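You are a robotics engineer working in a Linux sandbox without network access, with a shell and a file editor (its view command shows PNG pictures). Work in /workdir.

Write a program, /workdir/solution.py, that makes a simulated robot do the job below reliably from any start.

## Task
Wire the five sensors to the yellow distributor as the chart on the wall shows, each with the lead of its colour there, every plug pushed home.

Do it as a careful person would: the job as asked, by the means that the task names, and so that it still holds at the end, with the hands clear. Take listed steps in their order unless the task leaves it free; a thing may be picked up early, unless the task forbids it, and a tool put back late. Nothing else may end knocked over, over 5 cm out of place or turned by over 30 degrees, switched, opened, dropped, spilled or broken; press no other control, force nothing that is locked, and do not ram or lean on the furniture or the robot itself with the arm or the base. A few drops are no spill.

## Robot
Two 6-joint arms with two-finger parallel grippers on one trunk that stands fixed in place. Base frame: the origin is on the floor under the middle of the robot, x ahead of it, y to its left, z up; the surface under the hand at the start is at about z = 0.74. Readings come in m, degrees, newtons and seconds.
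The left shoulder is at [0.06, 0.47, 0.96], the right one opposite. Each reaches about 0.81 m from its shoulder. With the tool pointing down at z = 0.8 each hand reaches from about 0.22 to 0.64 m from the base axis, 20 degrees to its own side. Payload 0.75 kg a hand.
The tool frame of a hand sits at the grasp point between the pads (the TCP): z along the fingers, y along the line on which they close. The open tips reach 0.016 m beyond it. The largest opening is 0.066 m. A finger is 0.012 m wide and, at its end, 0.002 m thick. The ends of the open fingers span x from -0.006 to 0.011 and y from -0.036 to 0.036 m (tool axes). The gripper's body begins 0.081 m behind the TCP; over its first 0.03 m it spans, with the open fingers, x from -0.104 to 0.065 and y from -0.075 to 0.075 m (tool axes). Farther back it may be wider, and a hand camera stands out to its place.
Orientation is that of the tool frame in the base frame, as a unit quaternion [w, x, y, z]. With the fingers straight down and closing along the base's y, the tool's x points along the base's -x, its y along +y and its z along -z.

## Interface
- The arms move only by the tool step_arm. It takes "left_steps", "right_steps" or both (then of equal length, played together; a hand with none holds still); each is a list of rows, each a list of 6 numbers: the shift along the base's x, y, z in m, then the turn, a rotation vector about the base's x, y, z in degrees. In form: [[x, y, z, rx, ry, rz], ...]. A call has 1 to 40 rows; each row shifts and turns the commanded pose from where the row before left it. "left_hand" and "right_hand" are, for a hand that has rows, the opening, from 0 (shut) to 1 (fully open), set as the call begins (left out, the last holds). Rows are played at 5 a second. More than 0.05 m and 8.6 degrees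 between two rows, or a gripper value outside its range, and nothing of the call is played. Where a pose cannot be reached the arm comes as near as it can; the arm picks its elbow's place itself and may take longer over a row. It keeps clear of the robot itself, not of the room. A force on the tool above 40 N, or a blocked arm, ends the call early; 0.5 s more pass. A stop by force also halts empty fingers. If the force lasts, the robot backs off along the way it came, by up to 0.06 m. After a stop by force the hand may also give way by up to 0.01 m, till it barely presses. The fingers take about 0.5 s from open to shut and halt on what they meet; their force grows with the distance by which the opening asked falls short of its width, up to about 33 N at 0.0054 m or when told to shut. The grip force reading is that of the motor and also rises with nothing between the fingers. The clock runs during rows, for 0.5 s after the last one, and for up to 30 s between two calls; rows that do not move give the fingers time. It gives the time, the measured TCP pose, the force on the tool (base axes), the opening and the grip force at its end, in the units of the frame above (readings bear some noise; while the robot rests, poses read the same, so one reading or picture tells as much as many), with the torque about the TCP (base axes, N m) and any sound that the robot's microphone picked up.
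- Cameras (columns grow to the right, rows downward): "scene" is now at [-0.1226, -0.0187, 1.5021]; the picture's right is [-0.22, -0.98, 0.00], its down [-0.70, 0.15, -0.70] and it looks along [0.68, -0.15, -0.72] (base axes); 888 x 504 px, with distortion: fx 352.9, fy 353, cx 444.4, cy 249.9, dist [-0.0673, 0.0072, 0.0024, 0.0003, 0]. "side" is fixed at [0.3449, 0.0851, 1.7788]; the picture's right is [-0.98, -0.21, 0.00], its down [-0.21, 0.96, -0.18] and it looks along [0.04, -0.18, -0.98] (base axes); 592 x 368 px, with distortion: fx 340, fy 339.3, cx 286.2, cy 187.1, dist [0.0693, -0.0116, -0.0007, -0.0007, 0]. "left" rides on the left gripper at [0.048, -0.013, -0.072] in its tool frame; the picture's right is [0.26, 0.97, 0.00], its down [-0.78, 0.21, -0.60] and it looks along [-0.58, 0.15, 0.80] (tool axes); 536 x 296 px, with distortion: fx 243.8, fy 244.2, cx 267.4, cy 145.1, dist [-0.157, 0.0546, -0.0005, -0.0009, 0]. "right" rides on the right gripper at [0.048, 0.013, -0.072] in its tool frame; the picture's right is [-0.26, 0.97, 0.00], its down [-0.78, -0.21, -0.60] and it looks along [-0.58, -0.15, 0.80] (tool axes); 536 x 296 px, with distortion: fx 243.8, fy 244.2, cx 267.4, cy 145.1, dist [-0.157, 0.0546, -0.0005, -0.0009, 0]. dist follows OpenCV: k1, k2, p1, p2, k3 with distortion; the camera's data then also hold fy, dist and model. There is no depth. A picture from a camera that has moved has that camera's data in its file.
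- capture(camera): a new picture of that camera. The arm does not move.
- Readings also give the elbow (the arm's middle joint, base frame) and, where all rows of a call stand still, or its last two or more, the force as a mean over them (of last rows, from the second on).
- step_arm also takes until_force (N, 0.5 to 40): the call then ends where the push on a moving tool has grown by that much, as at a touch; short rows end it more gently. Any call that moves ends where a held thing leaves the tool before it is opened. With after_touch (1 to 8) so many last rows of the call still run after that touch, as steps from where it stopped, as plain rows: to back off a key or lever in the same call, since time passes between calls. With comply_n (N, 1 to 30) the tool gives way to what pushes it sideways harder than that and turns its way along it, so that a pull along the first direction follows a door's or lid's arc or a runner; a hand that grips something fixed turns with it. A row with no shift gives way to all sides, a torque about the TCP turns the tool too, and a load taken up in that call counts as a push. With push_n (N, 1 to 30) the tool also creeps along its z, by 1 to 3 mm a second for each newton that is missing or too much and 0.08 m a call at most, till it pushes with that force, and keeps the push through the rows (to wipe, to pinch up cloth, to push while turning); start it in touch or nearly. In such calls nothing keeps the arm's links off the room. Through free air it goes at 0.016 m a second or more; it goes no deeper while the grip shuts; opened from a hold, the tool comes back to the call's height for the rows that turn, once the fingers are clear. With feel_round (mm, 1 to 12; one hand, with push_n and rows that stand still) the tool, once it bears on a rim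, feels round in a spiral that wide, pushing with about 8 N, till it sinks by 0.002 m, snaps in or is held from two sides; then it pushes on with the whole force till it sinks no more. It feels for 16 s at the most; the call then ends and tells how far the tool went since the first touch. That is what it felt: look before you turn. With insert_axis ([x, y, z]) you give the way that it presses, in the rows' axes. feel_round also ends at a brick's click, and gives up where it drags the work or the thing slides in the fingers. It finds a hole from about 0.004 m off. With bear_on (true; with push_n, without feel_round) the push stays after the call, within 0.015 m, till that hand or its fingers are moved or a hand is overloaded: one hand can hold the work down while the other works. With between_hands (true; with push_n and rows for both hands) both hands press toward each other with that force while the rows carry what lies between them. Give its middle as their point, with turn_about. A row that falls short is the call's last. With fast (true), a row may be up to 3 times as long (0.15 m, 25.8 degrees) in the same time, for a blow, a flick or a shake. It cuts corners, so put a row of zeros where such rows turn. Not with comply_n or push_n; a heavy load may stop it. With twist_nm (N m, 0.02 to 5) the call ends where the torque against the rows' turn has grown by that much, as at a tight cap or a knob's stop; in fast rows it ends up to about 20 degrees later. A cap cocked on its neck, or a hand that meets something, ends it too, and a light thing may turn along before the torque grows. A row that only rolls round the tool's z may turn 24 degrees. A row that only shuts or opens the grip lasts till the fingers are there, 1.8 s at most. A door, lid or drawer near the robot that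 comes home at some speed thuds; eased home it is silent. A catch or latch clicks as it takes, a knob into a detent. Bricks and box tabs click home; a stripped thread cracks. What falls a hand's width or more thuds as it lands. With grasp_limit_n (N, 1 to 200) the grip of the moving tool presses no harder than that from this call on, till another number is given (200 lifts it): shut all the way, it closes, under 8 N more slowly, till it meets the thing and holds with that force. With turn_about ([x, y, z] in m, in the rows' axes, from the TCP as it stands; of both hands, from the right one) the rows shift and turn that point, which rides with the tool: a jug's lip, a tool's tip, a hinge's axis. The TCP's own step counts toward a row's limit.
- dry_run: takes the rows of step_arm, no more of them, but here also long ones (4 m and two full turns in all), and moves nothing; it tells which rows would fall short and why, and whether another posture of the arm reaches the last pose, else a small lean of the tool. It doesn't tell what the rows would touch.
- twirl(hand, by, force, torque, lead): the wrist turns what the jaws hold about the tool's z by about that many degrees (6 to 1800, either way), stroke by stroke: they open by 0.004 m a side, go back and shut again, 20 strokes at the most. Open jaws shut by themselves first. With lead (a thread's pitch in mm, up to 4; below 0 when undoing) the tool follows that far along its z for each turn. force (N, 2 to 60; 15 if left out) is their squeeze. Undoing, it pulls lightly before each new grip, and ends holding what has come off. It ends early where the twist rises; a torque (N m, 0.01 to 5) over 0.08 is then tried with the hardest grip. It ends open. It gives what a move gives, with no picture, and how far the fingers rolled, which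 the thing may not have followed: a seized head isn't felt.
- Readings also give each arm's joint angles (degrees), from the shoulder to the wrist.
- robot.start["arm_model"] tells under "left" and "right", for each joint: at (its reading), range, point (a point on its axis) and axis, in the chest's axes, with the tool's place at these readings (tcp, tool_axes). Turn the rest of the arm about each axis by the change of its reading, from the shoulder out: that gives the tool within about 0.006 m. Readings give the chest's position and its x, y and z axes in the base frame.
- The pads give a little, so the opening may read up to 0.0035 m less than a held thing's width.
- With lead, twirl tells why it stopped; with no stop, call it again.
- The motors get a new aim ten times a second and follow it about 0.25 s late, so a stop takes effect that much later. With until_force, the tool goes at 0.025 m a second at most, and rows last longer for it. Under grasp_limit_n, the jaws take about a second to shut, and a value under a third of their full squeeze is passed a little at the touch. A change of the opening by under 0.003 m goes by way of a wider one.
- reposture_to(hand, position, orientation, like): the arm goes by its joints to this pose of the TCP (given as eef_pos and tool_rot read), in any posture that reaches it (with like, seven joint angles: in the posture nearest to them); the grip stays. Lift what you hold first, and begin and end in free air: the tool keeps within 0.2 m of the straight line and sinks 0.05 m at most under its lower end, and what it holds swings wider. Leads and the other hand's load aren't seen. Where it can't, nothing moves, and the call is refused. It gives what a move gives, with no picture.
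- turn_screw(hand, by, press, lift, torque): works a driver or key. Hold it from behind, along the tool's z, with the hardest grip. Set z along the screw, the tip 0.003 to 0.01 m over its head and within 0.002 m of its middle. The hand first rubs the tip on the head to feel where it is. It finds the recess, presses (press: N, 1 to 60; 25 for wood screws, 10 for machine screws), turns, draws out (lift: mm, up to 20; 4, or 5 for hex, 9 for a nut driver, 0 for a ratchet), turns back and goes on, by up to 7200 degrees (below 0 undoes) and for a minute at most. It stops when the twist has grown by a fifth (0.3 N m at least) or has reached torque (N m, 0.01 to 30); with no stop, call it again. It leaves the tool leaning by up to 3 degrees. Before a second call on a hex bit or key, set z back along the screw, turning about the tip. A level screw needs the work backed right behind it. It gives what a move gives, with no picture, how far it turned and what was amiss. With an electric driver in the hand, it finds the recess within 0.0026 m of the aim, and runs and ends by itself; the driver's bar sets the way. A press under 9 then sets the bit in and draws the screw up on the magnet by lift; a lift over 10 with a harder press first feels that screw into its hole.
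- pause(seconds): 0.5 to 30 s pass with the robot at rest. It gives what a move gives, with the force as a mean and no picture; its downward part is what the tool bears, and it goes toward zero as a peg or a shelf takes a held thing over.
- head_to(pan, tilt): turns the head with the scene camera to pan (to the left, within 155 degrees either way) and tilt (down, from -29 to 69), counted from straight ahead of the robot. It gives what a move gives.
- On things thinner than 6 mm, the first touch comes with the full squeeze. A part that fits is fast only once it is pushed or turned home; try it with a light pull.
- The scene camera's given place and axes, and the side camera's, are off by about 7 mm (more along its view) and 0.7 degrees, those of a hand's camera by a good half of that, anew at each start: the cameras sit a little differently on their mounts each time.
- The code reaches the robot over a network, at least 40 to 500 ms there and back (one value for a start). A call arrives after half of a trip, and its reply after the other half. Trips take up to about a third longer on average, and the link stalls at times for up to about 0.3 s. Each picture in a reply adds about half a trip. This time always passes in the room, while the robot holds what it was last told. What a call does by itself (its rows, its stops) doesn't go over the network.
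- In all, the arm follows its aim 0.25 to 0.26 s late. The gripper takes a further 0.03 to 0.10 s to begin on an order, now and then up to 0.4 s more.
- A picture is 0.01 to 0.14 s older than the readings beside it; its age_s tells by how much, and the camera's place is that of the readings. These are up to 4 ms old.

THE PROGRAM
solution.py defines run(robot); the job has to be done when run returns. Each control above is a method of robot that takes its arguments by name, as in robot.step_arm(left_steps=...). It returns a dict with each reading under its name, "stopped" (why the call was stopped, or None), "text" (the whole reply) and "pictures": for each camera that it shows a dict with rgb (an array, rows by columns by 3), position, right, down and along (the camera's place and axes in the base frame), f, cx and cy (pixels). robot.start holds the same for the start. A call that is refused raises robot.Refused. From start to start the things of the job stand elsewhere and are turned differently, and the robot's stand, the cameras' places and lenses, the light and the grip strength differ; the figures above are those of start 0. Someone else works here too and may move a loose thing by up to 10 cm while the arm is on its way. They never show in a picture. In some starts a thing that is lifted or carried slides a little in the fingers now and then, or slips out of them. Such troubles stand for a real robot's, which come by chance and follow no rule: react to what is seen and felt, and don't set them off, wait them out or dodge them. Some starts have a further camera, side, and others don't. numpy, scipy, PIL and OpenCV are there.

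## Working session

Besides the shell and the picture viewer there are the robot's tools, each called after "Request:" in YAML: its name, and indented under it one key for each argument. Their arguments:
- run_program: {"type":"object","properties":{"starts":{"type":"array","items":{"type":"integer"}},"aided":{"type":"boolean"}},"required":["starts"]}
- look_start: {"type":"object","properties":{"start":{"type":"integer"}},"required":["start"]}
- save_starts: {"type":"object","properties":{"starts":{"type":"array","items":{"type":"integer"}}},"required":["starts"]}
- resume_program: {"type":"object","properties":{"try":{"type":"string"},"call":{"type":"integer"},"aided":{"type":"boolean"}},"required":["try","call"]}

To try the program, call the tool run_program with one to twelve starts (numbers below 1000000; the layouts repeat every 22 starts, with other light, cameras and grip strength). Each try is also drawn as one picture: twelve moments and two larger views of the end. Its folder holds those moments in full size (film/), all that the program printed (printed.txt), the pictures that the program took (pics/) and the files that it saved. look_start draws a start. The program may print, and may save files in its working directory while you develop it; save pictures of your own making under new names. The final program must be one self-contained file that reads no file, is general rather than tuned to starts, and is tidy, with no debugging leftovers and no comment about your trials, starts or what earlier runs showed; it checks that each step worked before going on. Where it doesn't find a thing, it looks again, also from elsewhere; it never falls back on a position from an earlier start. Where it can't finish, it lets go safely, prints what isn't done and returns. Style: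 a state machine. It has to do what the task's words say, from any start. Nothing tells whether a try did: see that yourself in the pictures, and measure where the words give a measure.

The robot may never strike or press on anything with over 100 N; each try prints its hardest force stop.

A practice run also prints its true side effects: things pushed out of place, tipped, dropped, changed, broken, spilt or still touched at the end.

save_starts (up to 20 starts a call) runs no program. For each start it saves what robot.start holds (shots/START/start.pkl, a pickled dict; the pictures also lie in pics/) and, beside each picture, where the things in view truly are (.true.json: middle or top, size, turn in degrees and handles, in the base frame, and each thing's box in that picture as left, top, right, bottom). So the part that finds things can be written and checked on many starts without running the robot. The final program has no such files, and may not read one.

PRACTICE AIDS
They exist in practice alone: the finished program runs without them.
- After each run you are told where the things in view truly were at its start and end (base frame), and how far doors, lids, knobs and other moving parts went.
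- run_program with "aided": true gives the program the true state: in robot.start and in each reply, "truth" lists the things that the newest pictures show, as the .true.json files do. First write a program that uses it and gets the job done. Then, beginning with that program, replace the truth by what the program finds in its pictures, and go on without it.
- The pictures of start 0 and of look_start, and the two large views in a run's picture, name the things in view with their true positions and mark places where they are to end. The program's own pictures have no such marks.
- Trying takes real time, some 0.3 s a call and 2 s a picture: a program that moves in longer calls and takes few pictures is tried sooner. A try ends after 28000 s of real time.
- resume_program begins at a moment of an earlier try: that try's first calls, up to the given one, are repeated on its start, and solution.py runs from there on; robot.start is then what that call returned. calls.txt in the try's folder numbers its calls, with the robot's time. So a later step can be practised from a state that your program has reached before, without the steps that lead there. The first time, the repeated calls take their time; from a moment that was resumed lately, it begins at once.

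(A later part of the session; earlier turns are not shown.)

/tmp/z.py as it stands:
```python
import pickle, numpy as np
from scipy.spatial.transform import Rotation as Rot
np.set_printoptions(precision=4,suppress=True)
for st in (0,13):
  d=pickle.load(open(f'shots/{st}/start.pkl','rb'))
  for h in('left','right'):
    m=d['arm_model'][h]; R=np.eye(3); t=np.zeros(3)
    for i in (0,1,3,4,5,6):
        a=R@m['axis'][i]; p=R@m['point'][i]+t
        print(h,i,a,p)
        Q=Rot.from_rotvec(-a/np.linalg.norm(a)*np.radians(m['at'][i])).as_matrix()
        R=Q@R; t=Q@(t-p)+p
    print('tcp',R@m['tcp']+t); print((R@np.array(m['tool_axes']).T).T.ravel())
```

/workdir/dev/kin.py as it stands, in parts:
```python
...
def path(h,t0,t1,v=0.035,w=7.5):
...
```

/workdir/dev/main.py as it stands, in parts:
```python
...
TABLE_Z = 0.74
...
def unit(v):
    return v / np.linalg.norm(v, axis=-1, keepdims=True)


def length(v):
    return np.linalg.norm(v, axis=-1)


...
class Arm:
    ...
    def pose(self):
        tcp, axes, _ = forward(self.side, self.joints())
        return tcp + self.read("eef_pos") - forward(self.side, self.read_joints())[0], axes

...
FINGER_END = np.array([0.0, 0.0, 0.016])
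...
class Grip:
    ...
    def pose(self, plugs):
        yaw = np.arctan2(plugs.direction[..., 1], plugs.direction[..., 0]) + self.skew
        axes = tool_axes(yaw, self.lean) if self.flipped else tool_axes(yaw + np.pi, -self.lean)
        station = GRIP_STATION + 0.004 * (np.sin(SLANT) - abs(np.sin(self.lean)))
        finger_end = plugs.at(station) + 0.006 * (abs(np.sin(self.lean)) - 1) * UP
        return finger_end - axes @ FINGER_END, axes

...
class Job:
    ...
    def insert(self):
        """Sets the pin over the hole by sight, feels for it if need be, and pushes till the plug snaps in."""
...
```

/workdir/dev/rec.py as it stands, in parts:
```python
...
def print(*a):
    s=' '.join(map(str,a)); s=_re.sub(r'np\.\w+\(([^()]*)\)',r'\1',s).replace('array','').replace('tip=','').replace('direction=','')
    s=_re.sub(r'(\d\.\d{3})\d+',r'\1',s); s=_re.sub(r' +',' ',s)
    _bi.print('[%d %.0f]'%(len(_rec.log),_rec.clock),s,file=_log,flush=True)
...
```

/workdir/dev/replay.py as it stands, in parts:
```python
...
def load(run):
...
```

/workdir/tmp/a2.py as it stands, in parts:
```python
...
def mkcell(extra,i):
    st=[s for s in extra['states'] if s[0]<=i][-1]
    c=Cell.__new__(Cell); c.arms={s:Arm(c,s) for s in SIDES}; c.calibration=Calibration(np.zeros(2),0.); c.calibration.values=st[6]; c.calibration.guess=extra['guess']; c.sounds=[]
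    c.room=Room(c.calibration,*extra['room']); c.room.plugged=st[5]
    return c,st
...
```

```bash
cd /workdir; export OMP_NUM_THREADS=1; cat tmp/q5.py; cat > tmp/q12.py <<'E'
import sys,glob; sys.path.insert(0,'/workdir/tmp'); sys.path.insert(0,'/workdir/dev')
from a2 import *
for d in sorted(glob.glob(f'/workdir/runs/{sys.argv[1]}_start*')):
    run=d.split('/')[-1]
    log,extra=pickle.load(open(f'{d}/log.pkl','rb')); S=extra['states']; c,_=mkcell(extra,1e9)
    for j,st in enumerate(S[:-1]):
        if st[1]!='reseat': continue
        idx=[i for i in range(st[0],S[j+1][0]) if log[i][0]=='step_arm']
        if not idx: continue
        side='left' if 'left_steps' in log[idx[0]][1] else 'right'
        e=[i for i in idx if log[i][1].get('grasp_limit_n')==4]
        o=[i for i in idx if abs(log[i][1].get(side+'_hand',9)*0.066-0.016)<1e-4]
        if not e or not o: continue
        out=[]
        for i in (e[0]-1,e[0],o[0]-1,o[0],o[0]+1):
            r=log[i][2]; c.readings=r; tcp,ax=c.arms[side].pose(); fe=tcp+ax@FINGER_END
            ps=[x for x in r.get('truth') or [] if x['name']==st[2]+' plug']
            if not ps: out.append('?'); continue
            p=min(ps,key=lambda x:length(np.array(x['centre'])-fe)); v=np.array(p['centre'])-fe; fw=unit(ax[:,2]*[1,1,0])
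            out.append('%3.0f %3.0f t%2.0f'%(v@fw*1e3,(p['centre'][2]-TABLE_Z)*1e3,p.get('tilt',0)))
        print(run[9:],st[0],st[2][:3],st[4],' | '.join(out),'->',S[j+1][1])
E
python tmp/q12.py 018
```

```text
import sys,glob; sys.path.insert(0,'/workdir/tmp'); sys.path.insert(0,'/workdir/dev')
from a2 import *
for d in sorted(glob.glob(f'/workdir/runs/{sys.argv[1]}_start*')):
    run=d.split('/')[-1]
    log,extra=pickle.load(open(f'/workdir/runs/{run}/log.pkl','rb')); S=extra['states']; c,_=mkcell(extra,1e9)
    R=events(run,'reseated'); A=events(run,'reseat at'); E=events(run,'eased')
    for j,st in enumerate(S[:-1]):
        if st[1]!='reseat': continue
        a,b=st[0],S[j+1][0]
        r=[nums(e[1]) for e in R if a<e[0]<=b]; at=[nums(e[1]) for e in A if e[0]==a]
        if not at: print(run[9:],a,'no place'); continue
        at=at[0]; side='left' if 'left_steps' in log[a][1] else 'right'
        e=[x[0] for x in E if a<x[0]<=b]
        tr=[]
        for i in range(e[0] if e else a,b):
            n,k,rr=log[i]
            if n=='step_arm' and ('until_force' in k or i==e[0]):
                c.readings=rr; tcp,ax=c.arms[side].pose()
                ps=[x for x in rr.get('truth') or [] if x['name']==st[2]+' plug' and length(np.array(x['centre'])-tcp)<0.04]
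                tr.append('%d%s/%s'%((tcp[2]-0.74)*1e3,'s' if rr['stopped'] else '',ps[0].get('tilt') if ps else '?'))
        h=st[7]
        pre='%2.0f°'%np.degrees(np.arcsin(h[1][0]))
        if len(sys.argv)>2 and S[j+1][1]=='carry': continue
        print(run[9:],a,st[2][:3],'anch' if st[4] is not None else 'free',side[0],pre,(at[:2]-c.calibration.values[:2]).round(2),'%4.0f'%np.degrees(np.arctan2(at[4],at[3])),'%.1f'%at[6],' '.join(tr),'->',('%.0f° out %.0f sc %.1f'%(np.degrees(np.arcsin(r[0][3])),r[0][7]*1e3,r[0][6])) if r else 'lost',S[j+1][1])
10 137 blu 0  -4  32 t127 |  -3  32 t127 |  -3  10 t107 |   6   7 t91 |  10   6 t91 -> find
10 213 gre 9  -1  30 t98 |  -1  29 t98 |  -2  10 t98 |   9   6 t90 |  11   6 t90 -> find
10 234 gre 9   5  29 t106 |   4  29 t106 |   4   8 t96 |   2   6 t89 |   3   6 t89 -> carry
10 357 ora 4  -1  29 t114 |  -1  28 t114 |  -1   8 t97 |  -3   6 t90 |  -1   7 t90 -> carry
10 420 bla 10   2  33 t124 |   3  32 t124 |   5  11 t109 |  51   6 t90 |  54   6 t90 -> find
11 115 blu 7  -0  29 t113 |  -0  29 t113 |  -1  11 t109 |   1   6 t90 |   3   6 t91 -> carry
11 171 gre None   4  26 t97 |   4  27 t98 |   3   9 t98 |   8   7 t85 |   9   7 t85 -> carry
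11 215 gre 1   3  30 t127 |   3  31 t127 |   4  10 t107 |  14   7 t95 |  18   6 t90 -> find
11 260 gre 1   4  31 t128 |   4  31 t128 |   6  10 t107 |  15   7 t92 |  19   6 t92 -> find
11 432 gre 9   5  26 t57 |   5  25 t57 |   6  10 t72 |   2  12 t64 |   1  13 t63 -> carry
11 457 gre 9  -8  32 t129 |  -7  31 t129 |  -8  13 t103 | -19  11 t70 | -21  10 t74 -> find
11 495 gre 9  -2  32 t62 |  -2  32 t63 |  -3  13 t63 | -13  13 t60 | -13  13 t60 -> find
11 619 blu 7  -1  29 t141 |  -1  29 t141 |  -0  13 t112 |  -2   6 t90 |  -0   6 t90 -> carry
13 110 blu 7   3  32 t124 |   3  32 t124 |   6  11 t95 |   7   6 t90 |   7   7 t91 -> carry
13 258 yel 2   4  32 t99 |   4  31 t98 |   4  13 t99 | -26   9 t79 | -29  10 t73 -> find
13 277 yel 2   7  32 t92 |   7  32 t92 |   7  13 t93 | -21   7 t86 | -28   9 t77 -> find
13 351 ora None   6  27 t106 |   6  27 t106 |   6   6 t90 |  11   6 t90 |  12   7 t89 -> carry
13 391 ora 4  -2  34 t118 |  -2  34 t119 |  -2  12 t113 |  34   6 t90 |  36   6 t90 -> find
13 411 ora 4   3  28 t126 |   3  28 t125 |   4   9 t102 |  35   6 t90 |  36   6 t91 -> find
13 479 bla None   2  29 t103 |   2  29 t103 |   3   8 t100 | -16   7 t89 | -19   6 t90 -> find
13 527 bla 10   2  30 t127 |   3  29 t127 |   3  11 t107 |   4   6 t90 |   6   6 t89 -> carry
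14 115 blu 7  -1  31 t123 |  -1  31 t123 |  -1  11 t108 |  -3   9 t79 |  -3   9 t80 -> carry
14 149 gre None  -4  29 t108 |  -3  28 t108 |  -3   7 t97 |  -4   6 t90 |  -3   7 t90 -> carry
14 243 yel 6   0  31 t128 |  -0  32 t128 |   2  11 t104 |   7   6 t90 |   7   6 t90 -> carry
14 305 ora None  -0  31 t124 |  -0  30 t124 |  -1   9 t106 |   1   6 t90 |   1   6 t90 -> carry
14 362 ora 4   0  30 t123 |   0  30 t123 |   0  10 t107 |   3   6 t90 |   5   6 t92 -> carry
14 421 bla None  -2  29 t124 |  -2  29 t123 |  -1   9 t105 |   2   6 t90 |   2   6 t90 -> carry
15 114 blu 7  -4  33 t118 |  -5  33 t119 |  -4  12 t100 |   8   6 t90 |  12   6 t90 -> find
15 136 blu 7  -0  29 t107 |  -0  30 t107 |  -0   8 t97 |   1   6 t90 |   2   7 t91 -> carry
15 204 gre 9  -4  31 t102 |  -4  31 t101 |  -3   8 t99 |   7   6 t90 |  11   6 t90 -> find
15 226 gre 9   3  30 t107 |   3  29 t107 |   2   7 t95 |   3   6 t90 |   3   6 t90 -> carry
15 297 yel 2  -2  31 t126 |  -2  31 t126 |  -1   9 t104 |   8   6 t90 |  11   6 t89 -> find
15 321 yel 2   1  30 t106 |   1  30 t106 |   1   8 t101 |   6   7 t87 |   7   6 t88 -> carry
15 335 yel 2   7  29 t90 |   7  29 t90 |   7   7 t90 |  10   6 t90 |  14   6 t91 -> find
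15 360 yel 2  -1  31 t126 |  -1  32 t126 |  -0  10 t105 |   9   6 t90 |  13   6 t90 -> find
15 382 yel 2  -3  27 t126 |  -3  26 t126 |  -3   8 t102 |   3   6 t90 |   6   6 t90 -> carry
16 187 blu 0   5  32 t128 |   5  32 t128 |   6  10 t107 |  14   7 t91 |  16   6 t91 -> find
16 208 blu 0   4  29 t127 |   4  29 t127 |   4   9 t105 |  10   6 t90 |  12   7 t95 -> carry
16 312 gre None   0  20 t62 |   1  19 t62 |   2   6 t90 |  -2   6 t90 |  -0   7 t90 -> carry
16 401 gre 1  -5  32 t124 |  -5  32 t124 |  -5  10 t105 |  -5   6 t88 |  -3   7 t89 -> carry
16 467 yel 6   5  35 t107 |   4  34 t106 |   5  13 t107 |   7  11 t67 |   8  11 t67 -> carry
16 502 yel 6   5  34 t60 |   5  34 t59 |   5  14 t60 |   3  14 t59 |   3  13 t62 -> find
16 530 yel 6   5  27 t106 |   5  27 t106 |   5   7 t95 |   1   6 t90 |   3   6 t90 -> find
16 550 yel 6   5  32 t119 |   5  32 t119 |   5  10 t104 |  -9   6 t90 | -11   7 t88 -> find
2 286 gre 9  -4  30 t102 |  -4  29 t102 |  -4   8 t101 |   0   6 t90 |   4   6 t91 -> carry
2 363 yel 6  -1  30 t120 |  -1  31 t121 |  -1  10 t107 | -12   7 t91 | -14   7 t87 -> find
2 389 yel 6   3  31 t127 |   3  30 t127 |   4  10 t106 |   7   6 t90 |   9   6 t90 -> carry
2 496 ora 4  -0  31 t125 |  -1  30 t107 |  -1  11 t94 |  -2   7 t89 |  -3   7 t87 -> carry
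4 90 blu None   3  27 t108 |   3  27 t108 |   4   8 t98 |   5   6 t90 |   9   6 t90 -> carry
4 129 blu 7   1  27 t106 |   1  27 t106 |   0   7 t96 | -23   6 t90 | -23   6 t89 -> find
4 165 blu 7   8  28 t86 |   8  27 t86 |   7   6 t88 |  13   6 t90 |  16   6 t90 -> find
4 188 blu 7  -1  30 t126 |  -1  30 t126 |  -0   9 t105 |   7   6 t90 |  10   6 t89 -> carry
4 201 blu 7  13  27 t89 |  13  26 t88 |  13   6 t89 |   8   6 t90 |   8   6 t90 -> carry
4 268 gre 9   2  29 t107 |   1  29 t107 |   1   7 t97 |   1   6 t90 |   1   6 t90 -> carry
4 334 yel 6   1  30 t112 |   1  30 t112 |   0  12 t112 |  -6   6 t89 |  -6   7 t91 -> find
4 395 ora None   3  31 t128 |   3  32 t128 |   4   9 t103 |  13   8 t98 |  15   8 t97 -> find
4 444 ora 4  -5  31 t122 |  -5  32 t122 |  -4  13 t116 |   3   6 t90 |   7   7 t92 -> find
4 466 ora 4   3  29 t109 |   3  29 t109 |   4   8 t99 |   4   6 t90 |   5   7 t90 -> carry
4 531 bla None   4  31 t124 |   3  31 t124 |   4  11 t110 |   9   6 t90 |   9   6 t89 -> carry
5 114 blu 7   5  28 t107 |   6  27 t107 |   5   9 t103 |  -0   6 t88 |   1   7 t90 -> carry
5 211 yel None   1  31 t128 |   1  31 t128 |   2   9 t105 |   1   6 t90 |   2   6 t90 -> carry
5 248 yel 6  -0  27 t126 |  -1  28 t126 |   0   9 t106 |   6  13 t110 |   7  14 t113 -> find
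5 298 yel 6   1  28 t128 |   1  28 t128 |   2  11 t110 |  12   7 t93 |  16   6 t90 -> find
5 391 yel 6   1  27 t126 |   1  28 t127 |   2  11 t111 |   2   8 t97 |   3   8 t96 -> carry
5 462 ora 8   1  30 t123 |   1  30 t123 |   1  10 t105 |  -4   6 t90 |  -5   7 t92 -> carry
5 523 bla None   0  32 t125 |  -0  32 t124 |   1  12 t110 |   3   6 t93 |   4   7 t92 -> carry
5 578 bla 10   0  37 t100 |  -0  36 t100 |   0  13 t100 |  -1   8 t85 |  -0   7 t87 -> carry
6 234 yel 6  -3  34 t114 |  -3  35 t114 |  -2  12 t88 |  -2   9 t79 |  -2   8 t79 -> carry
6 271 ora None  -0  32 t126 |  -1  32 t126 |   0  15 t104 |   4   7 t86 |   5   7 t86 -> carry
6 309 ora 4  -3  32 t121 |  -3  31 t121 |  -3  11 t107 | -10   6 t90 | -10   7 t91 -> find
6 408 ora 4   2  32 t124 |   2  32 t124 |   2  10 t106 | -19   6 t90 | -20   7 t90 -> find
6 429 ora 4   2  31 t128 |   2  31 t128 |   3  10 t106 |  10   6 t90 |  12   6 t90 -> carry
6 489 bla None  -2  30 t122 |  -2  30 t122 |  -1   9 t104 |   0   6 t90 |   1   7 t93 -> carry
6 525 bla 10   3  28 t106 |   3  28 t106 |   3   7 t96 | -13   6 t90 | -15   6 t90 -> find
8 122 blu 7   1  26 t106 |   1  27 t106 |   1   9 t102 | -10   6 t90 | -11   7 t89 -> find
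8 148 blu 7   4  23 t106 |   3  23 t106 |   4   6 t90 |   5   9 t80 |   7   8 t84 -> carry
8 221 gre 9  -3  28 t99 |  -3  28 t99 |  -3   9 t98 |  -0   7 t88 |   0   7 t87 -> carry
8 402 ora None   1  29 t127 |   2  29 t127 |   2  10 t107 |   5   8 t97 |   5   7 t95 -> carry
8 446 ora 8   2  30 t127 |   2  30 t127 |   4   9 t106 |  -4   6 t90 |  -3   6 t89 -> find
8 522 bla None  -1  31 t127 |  -1  31 t127 |  -1  10 t106 |   3   6 t92 |   4   7 t93 -> carry
8 563 bla 10  -2  27 t106 |  -2  26 t106 |  -2   8 t99 |   5   6 t90 |   7   7 t92 -> carry
9 185 blu 7   2  36 t99 |   2  36 t99 |   1  16 t100 |   2   9 t79 |   3   9 t78 -> carry
9 320 yel 6   0  30 t104 |   1  31 t104 |  -0   9 t103 |   2   6 t90 |   2   6 t89 -> carry
9 441 bla None   1  34 t122 |   1  34 t122 |   1  11 t108 |   4   6 t90 |   3   6 t90 -> carry
9 478 bla 10   2  31 t150 |   2  31 t150 |   6  11 t109 |   7   7 t93 |   7   7 t89 -> carry
```

```bash
cd /workdir; export OMP_NUM_THREADS=1; python tmp/q5.py 018 | grep -E "^(11|16) " | cut -c1-200; cat tmp/z.py | head -30; cat tmp/sc.py | head -30; ls runs/018_start16/pics | sed -n 150,200p | tr '\n' ' '
```

```text
11 115 blu anch l 70° [0.11 0.21]   15 0.0 14s/109 14s/109 -> 48° out 24 sc 1.2 carry
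11 171 gre free r 64° [ 0.14 -0.25]  -60 -0.5 19s/98 18s/98 17s/98 14s/98 14s/98 -> 42° out 27 sc 0.9 carry
11 215 gre anch l 80° [0.18 0.24]   15 -0.4 20s/119 15s/108 14s/107 -> 47° out 39 sc 1.1 find
11 260 gre anch l 81° [0.2  0.19]    0 -0.2 15s/107 14s/107 -> 49° out 40 sc 1.3 find
11 432 gre anch r 14° [-0.13 -0.12]  150 0.0 15s/70 14s/72 -> 20° out 19 sc 1.2 carry
11 457 gre anch r 21° [-0.14 -0.19]  180 0.1 13s/103 13s/103 -> 4° out -3 sc 1.1 find
11 495 gre anch r 20° [-0.15 -0.07]  135 0.1 13s/63 13s/63 -> 15° out 4 sc 1.3 find
11 619 blu anch l 86° [-0.12 -0.08] -105 0.0 15s/112 15s/112 -> 47° out 20 sc 1.6 carry
16 114 blu anch l 62° [0.18 0.25]   45 0.1 19s/107 18s/107 18s/107 17s/107 13/100 -> lost recover
16 151 blu anch l 82° [0.1  0.26]   75 -0.0 25s/128 21s/124 20s/121 13s/105 13/105 -> lost recover
16 187 blu anch l 79° [0.13 0.24]   60 -0.0 13s/107 13s/107 -> 48° out 36 sc 1.0 find
16 208 blu anch l 83° [0.1  0.27]   75 0.1 13s/105 13s/105 -> 52° out 30 sc 1.0 carry
16 312 gre free r 19° [-0.05 -0.29] -140 0.2 13s/90 13s/90 -> 46° out 24 sc 1.2 carry
16 401 gre anch l 78° [0.18 0.24]   15 -0.5 13s/105 13s/105 -> 44° out 23 sc 1.0 carry
16 467 yel anch l 65° [-0.11  0.26]  150 0.2 14s/107 14s/107 -> 24° out 18 sc 1.4 carry
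16 502 yel anch l 24° [0.03 0.32]  105 0.3 20s/60 19s/60 19s/60 15s/60 14s/60 -> 19° out 12 sc 1.1 find
16 530 yel anch l 63° [-0.07  0.3 ]  135 0.2 14s/95 14s/95 -> 4° out 17 sc 1.1 find
16 550 yel anch l 74° [-0.02  0.29]  120 0.1 17s/111 14s/105 14s/104 -> -10° out -3 sc 1.0 find
"zoomed views of a socket: z.py RUN socket call..."
import sys; sys.path.insert(0,'/workdir/tmp')
from a2 import *
def zoom(run,sock,calls,half=0.04,S=320):
    shots,log,extra=load(run); ims=[]
    for a in calls:
        s=next(s for s in shots if s['i']>=int(a)); c,st=mkcell(extra,s['i']); goto(c,s)
        if s['cam']=='scene': continue
        v=c.arms[s['cam']].look(); p=c.room.socket(sock)+0.012*UP; cc=v.pixels(p); k=S/2/(half*v.focal[0]/length(p-v.position))
        A=np.array([[k,0,S/2-k*cc[0]],[0,k,S/2-k*cc[1]]]); im=cv2.warpAffine(bgr(255*(v.image/255)**0.8),A,(S,S),flags=cv2.INTER_CUBIC)
        cv2.putText(im,'%s %d'%(run[-2:],s['i']),(2,14),0,.5,(0,0,255)); ims.append(im)
    return ims
if __name__=='__main__':
    ims=[]
    for a in sys.argv[1:]:
        run,sock,calls=a.split('/'); ims+=zoom(run,int(sock),calls.split(','))
    ims+=[ims[0]*0]*(-len(ims)%5)
    cv2.imwrite('/workdir/tmp/v.png',np.vstack([np.hstack(ims[k:k+5]) for k in range(0,len(ims),5)]))
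"zoomed panel views from the scene camera or others: sc.py RUN/call,call ..."
import sys; sys.path.insert(0,'/workdir/tmp')
from a2 import *
def panel(run,calls,S=400,half=0.19):
    shots,log,extra=load(run); ims=[]
    for a in calls:
        s=next(s for s in shots if s['i']>=int(a)); c,st=mkcell(extra,s['i']); goto(c,s)
        if s['cam']=='scene':
            v=View(pic(s['file'])); p=c.calibration.from_panel(np.array([0.06,0,0.79])); cc=v.pixels(p); k=S/2/(half*v.focal[0]/length(p-v.position))
            A=np.array([[k,0,268-k*cc[0]],[0,k,148-k*cc[1]]]); im=cv2.warpAffine(bgr(255*(v.image/255)**0.8),A,(536,296),flags=cv2.INTER_CUBIC)
        else: im=(255*(cv2.imread(s['file'])/255)**.8).astype(np.uint8)
        cv2.putText(im,'%s %d %s'%(run[9:],s['i'],s['cam']),(2,14),0,.5,(0,0,255)); ims.append(im)
    return ims
if __name__=='__main__':
    ims=[]
    for a in sys.argv[1:]:
        run,calls=a.split('/'); ims+=panel(run if '_' in run else '018_start'+run,calls.split(','))
    ims+=[ims[0]*0]*(-len(ims)%3)
    cv2.imwrite('/workdir/tmp/v.png',np.vstack([np.hstack(ims[k:k+3]) for k in range(0,len(ims),3)]))
370_right.png 384_right.json 384_right.png 389_left.json 389_left.png 393_right.json 393_right.png 396_right.json 396_right.png 399_right.json 399_right.png 402_right.json 402_right.png 406_left.json 406_left.png 410_left.json 410_left.png 416_left.json 416_left.png 424_left.json 424_left.png 426_left.json 426_left.png 437_left.json 437_left.png 440_left.json 440_left.png 442_left.json 442_left.png 446_left.json 446_left.png 457_left.json 457_left.png 459_left.json 459_left.png 461_left.json 461_left.png 475_scene.json 475_scene.png 478_right.json 478_right.png 480_right.json 480_right.png 485_right.json 485_right.png 491_right.json 491_right.png 494_right.json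 494_right.png 508_right.json 508_right.png 
```

```bash
cd /workdir; export OMP_NUM_THREADS=1; python tmp/sc.py 16/457,464,474,477,512,518 11/415,439,502,547,555,559
```

```text
(no output)
```

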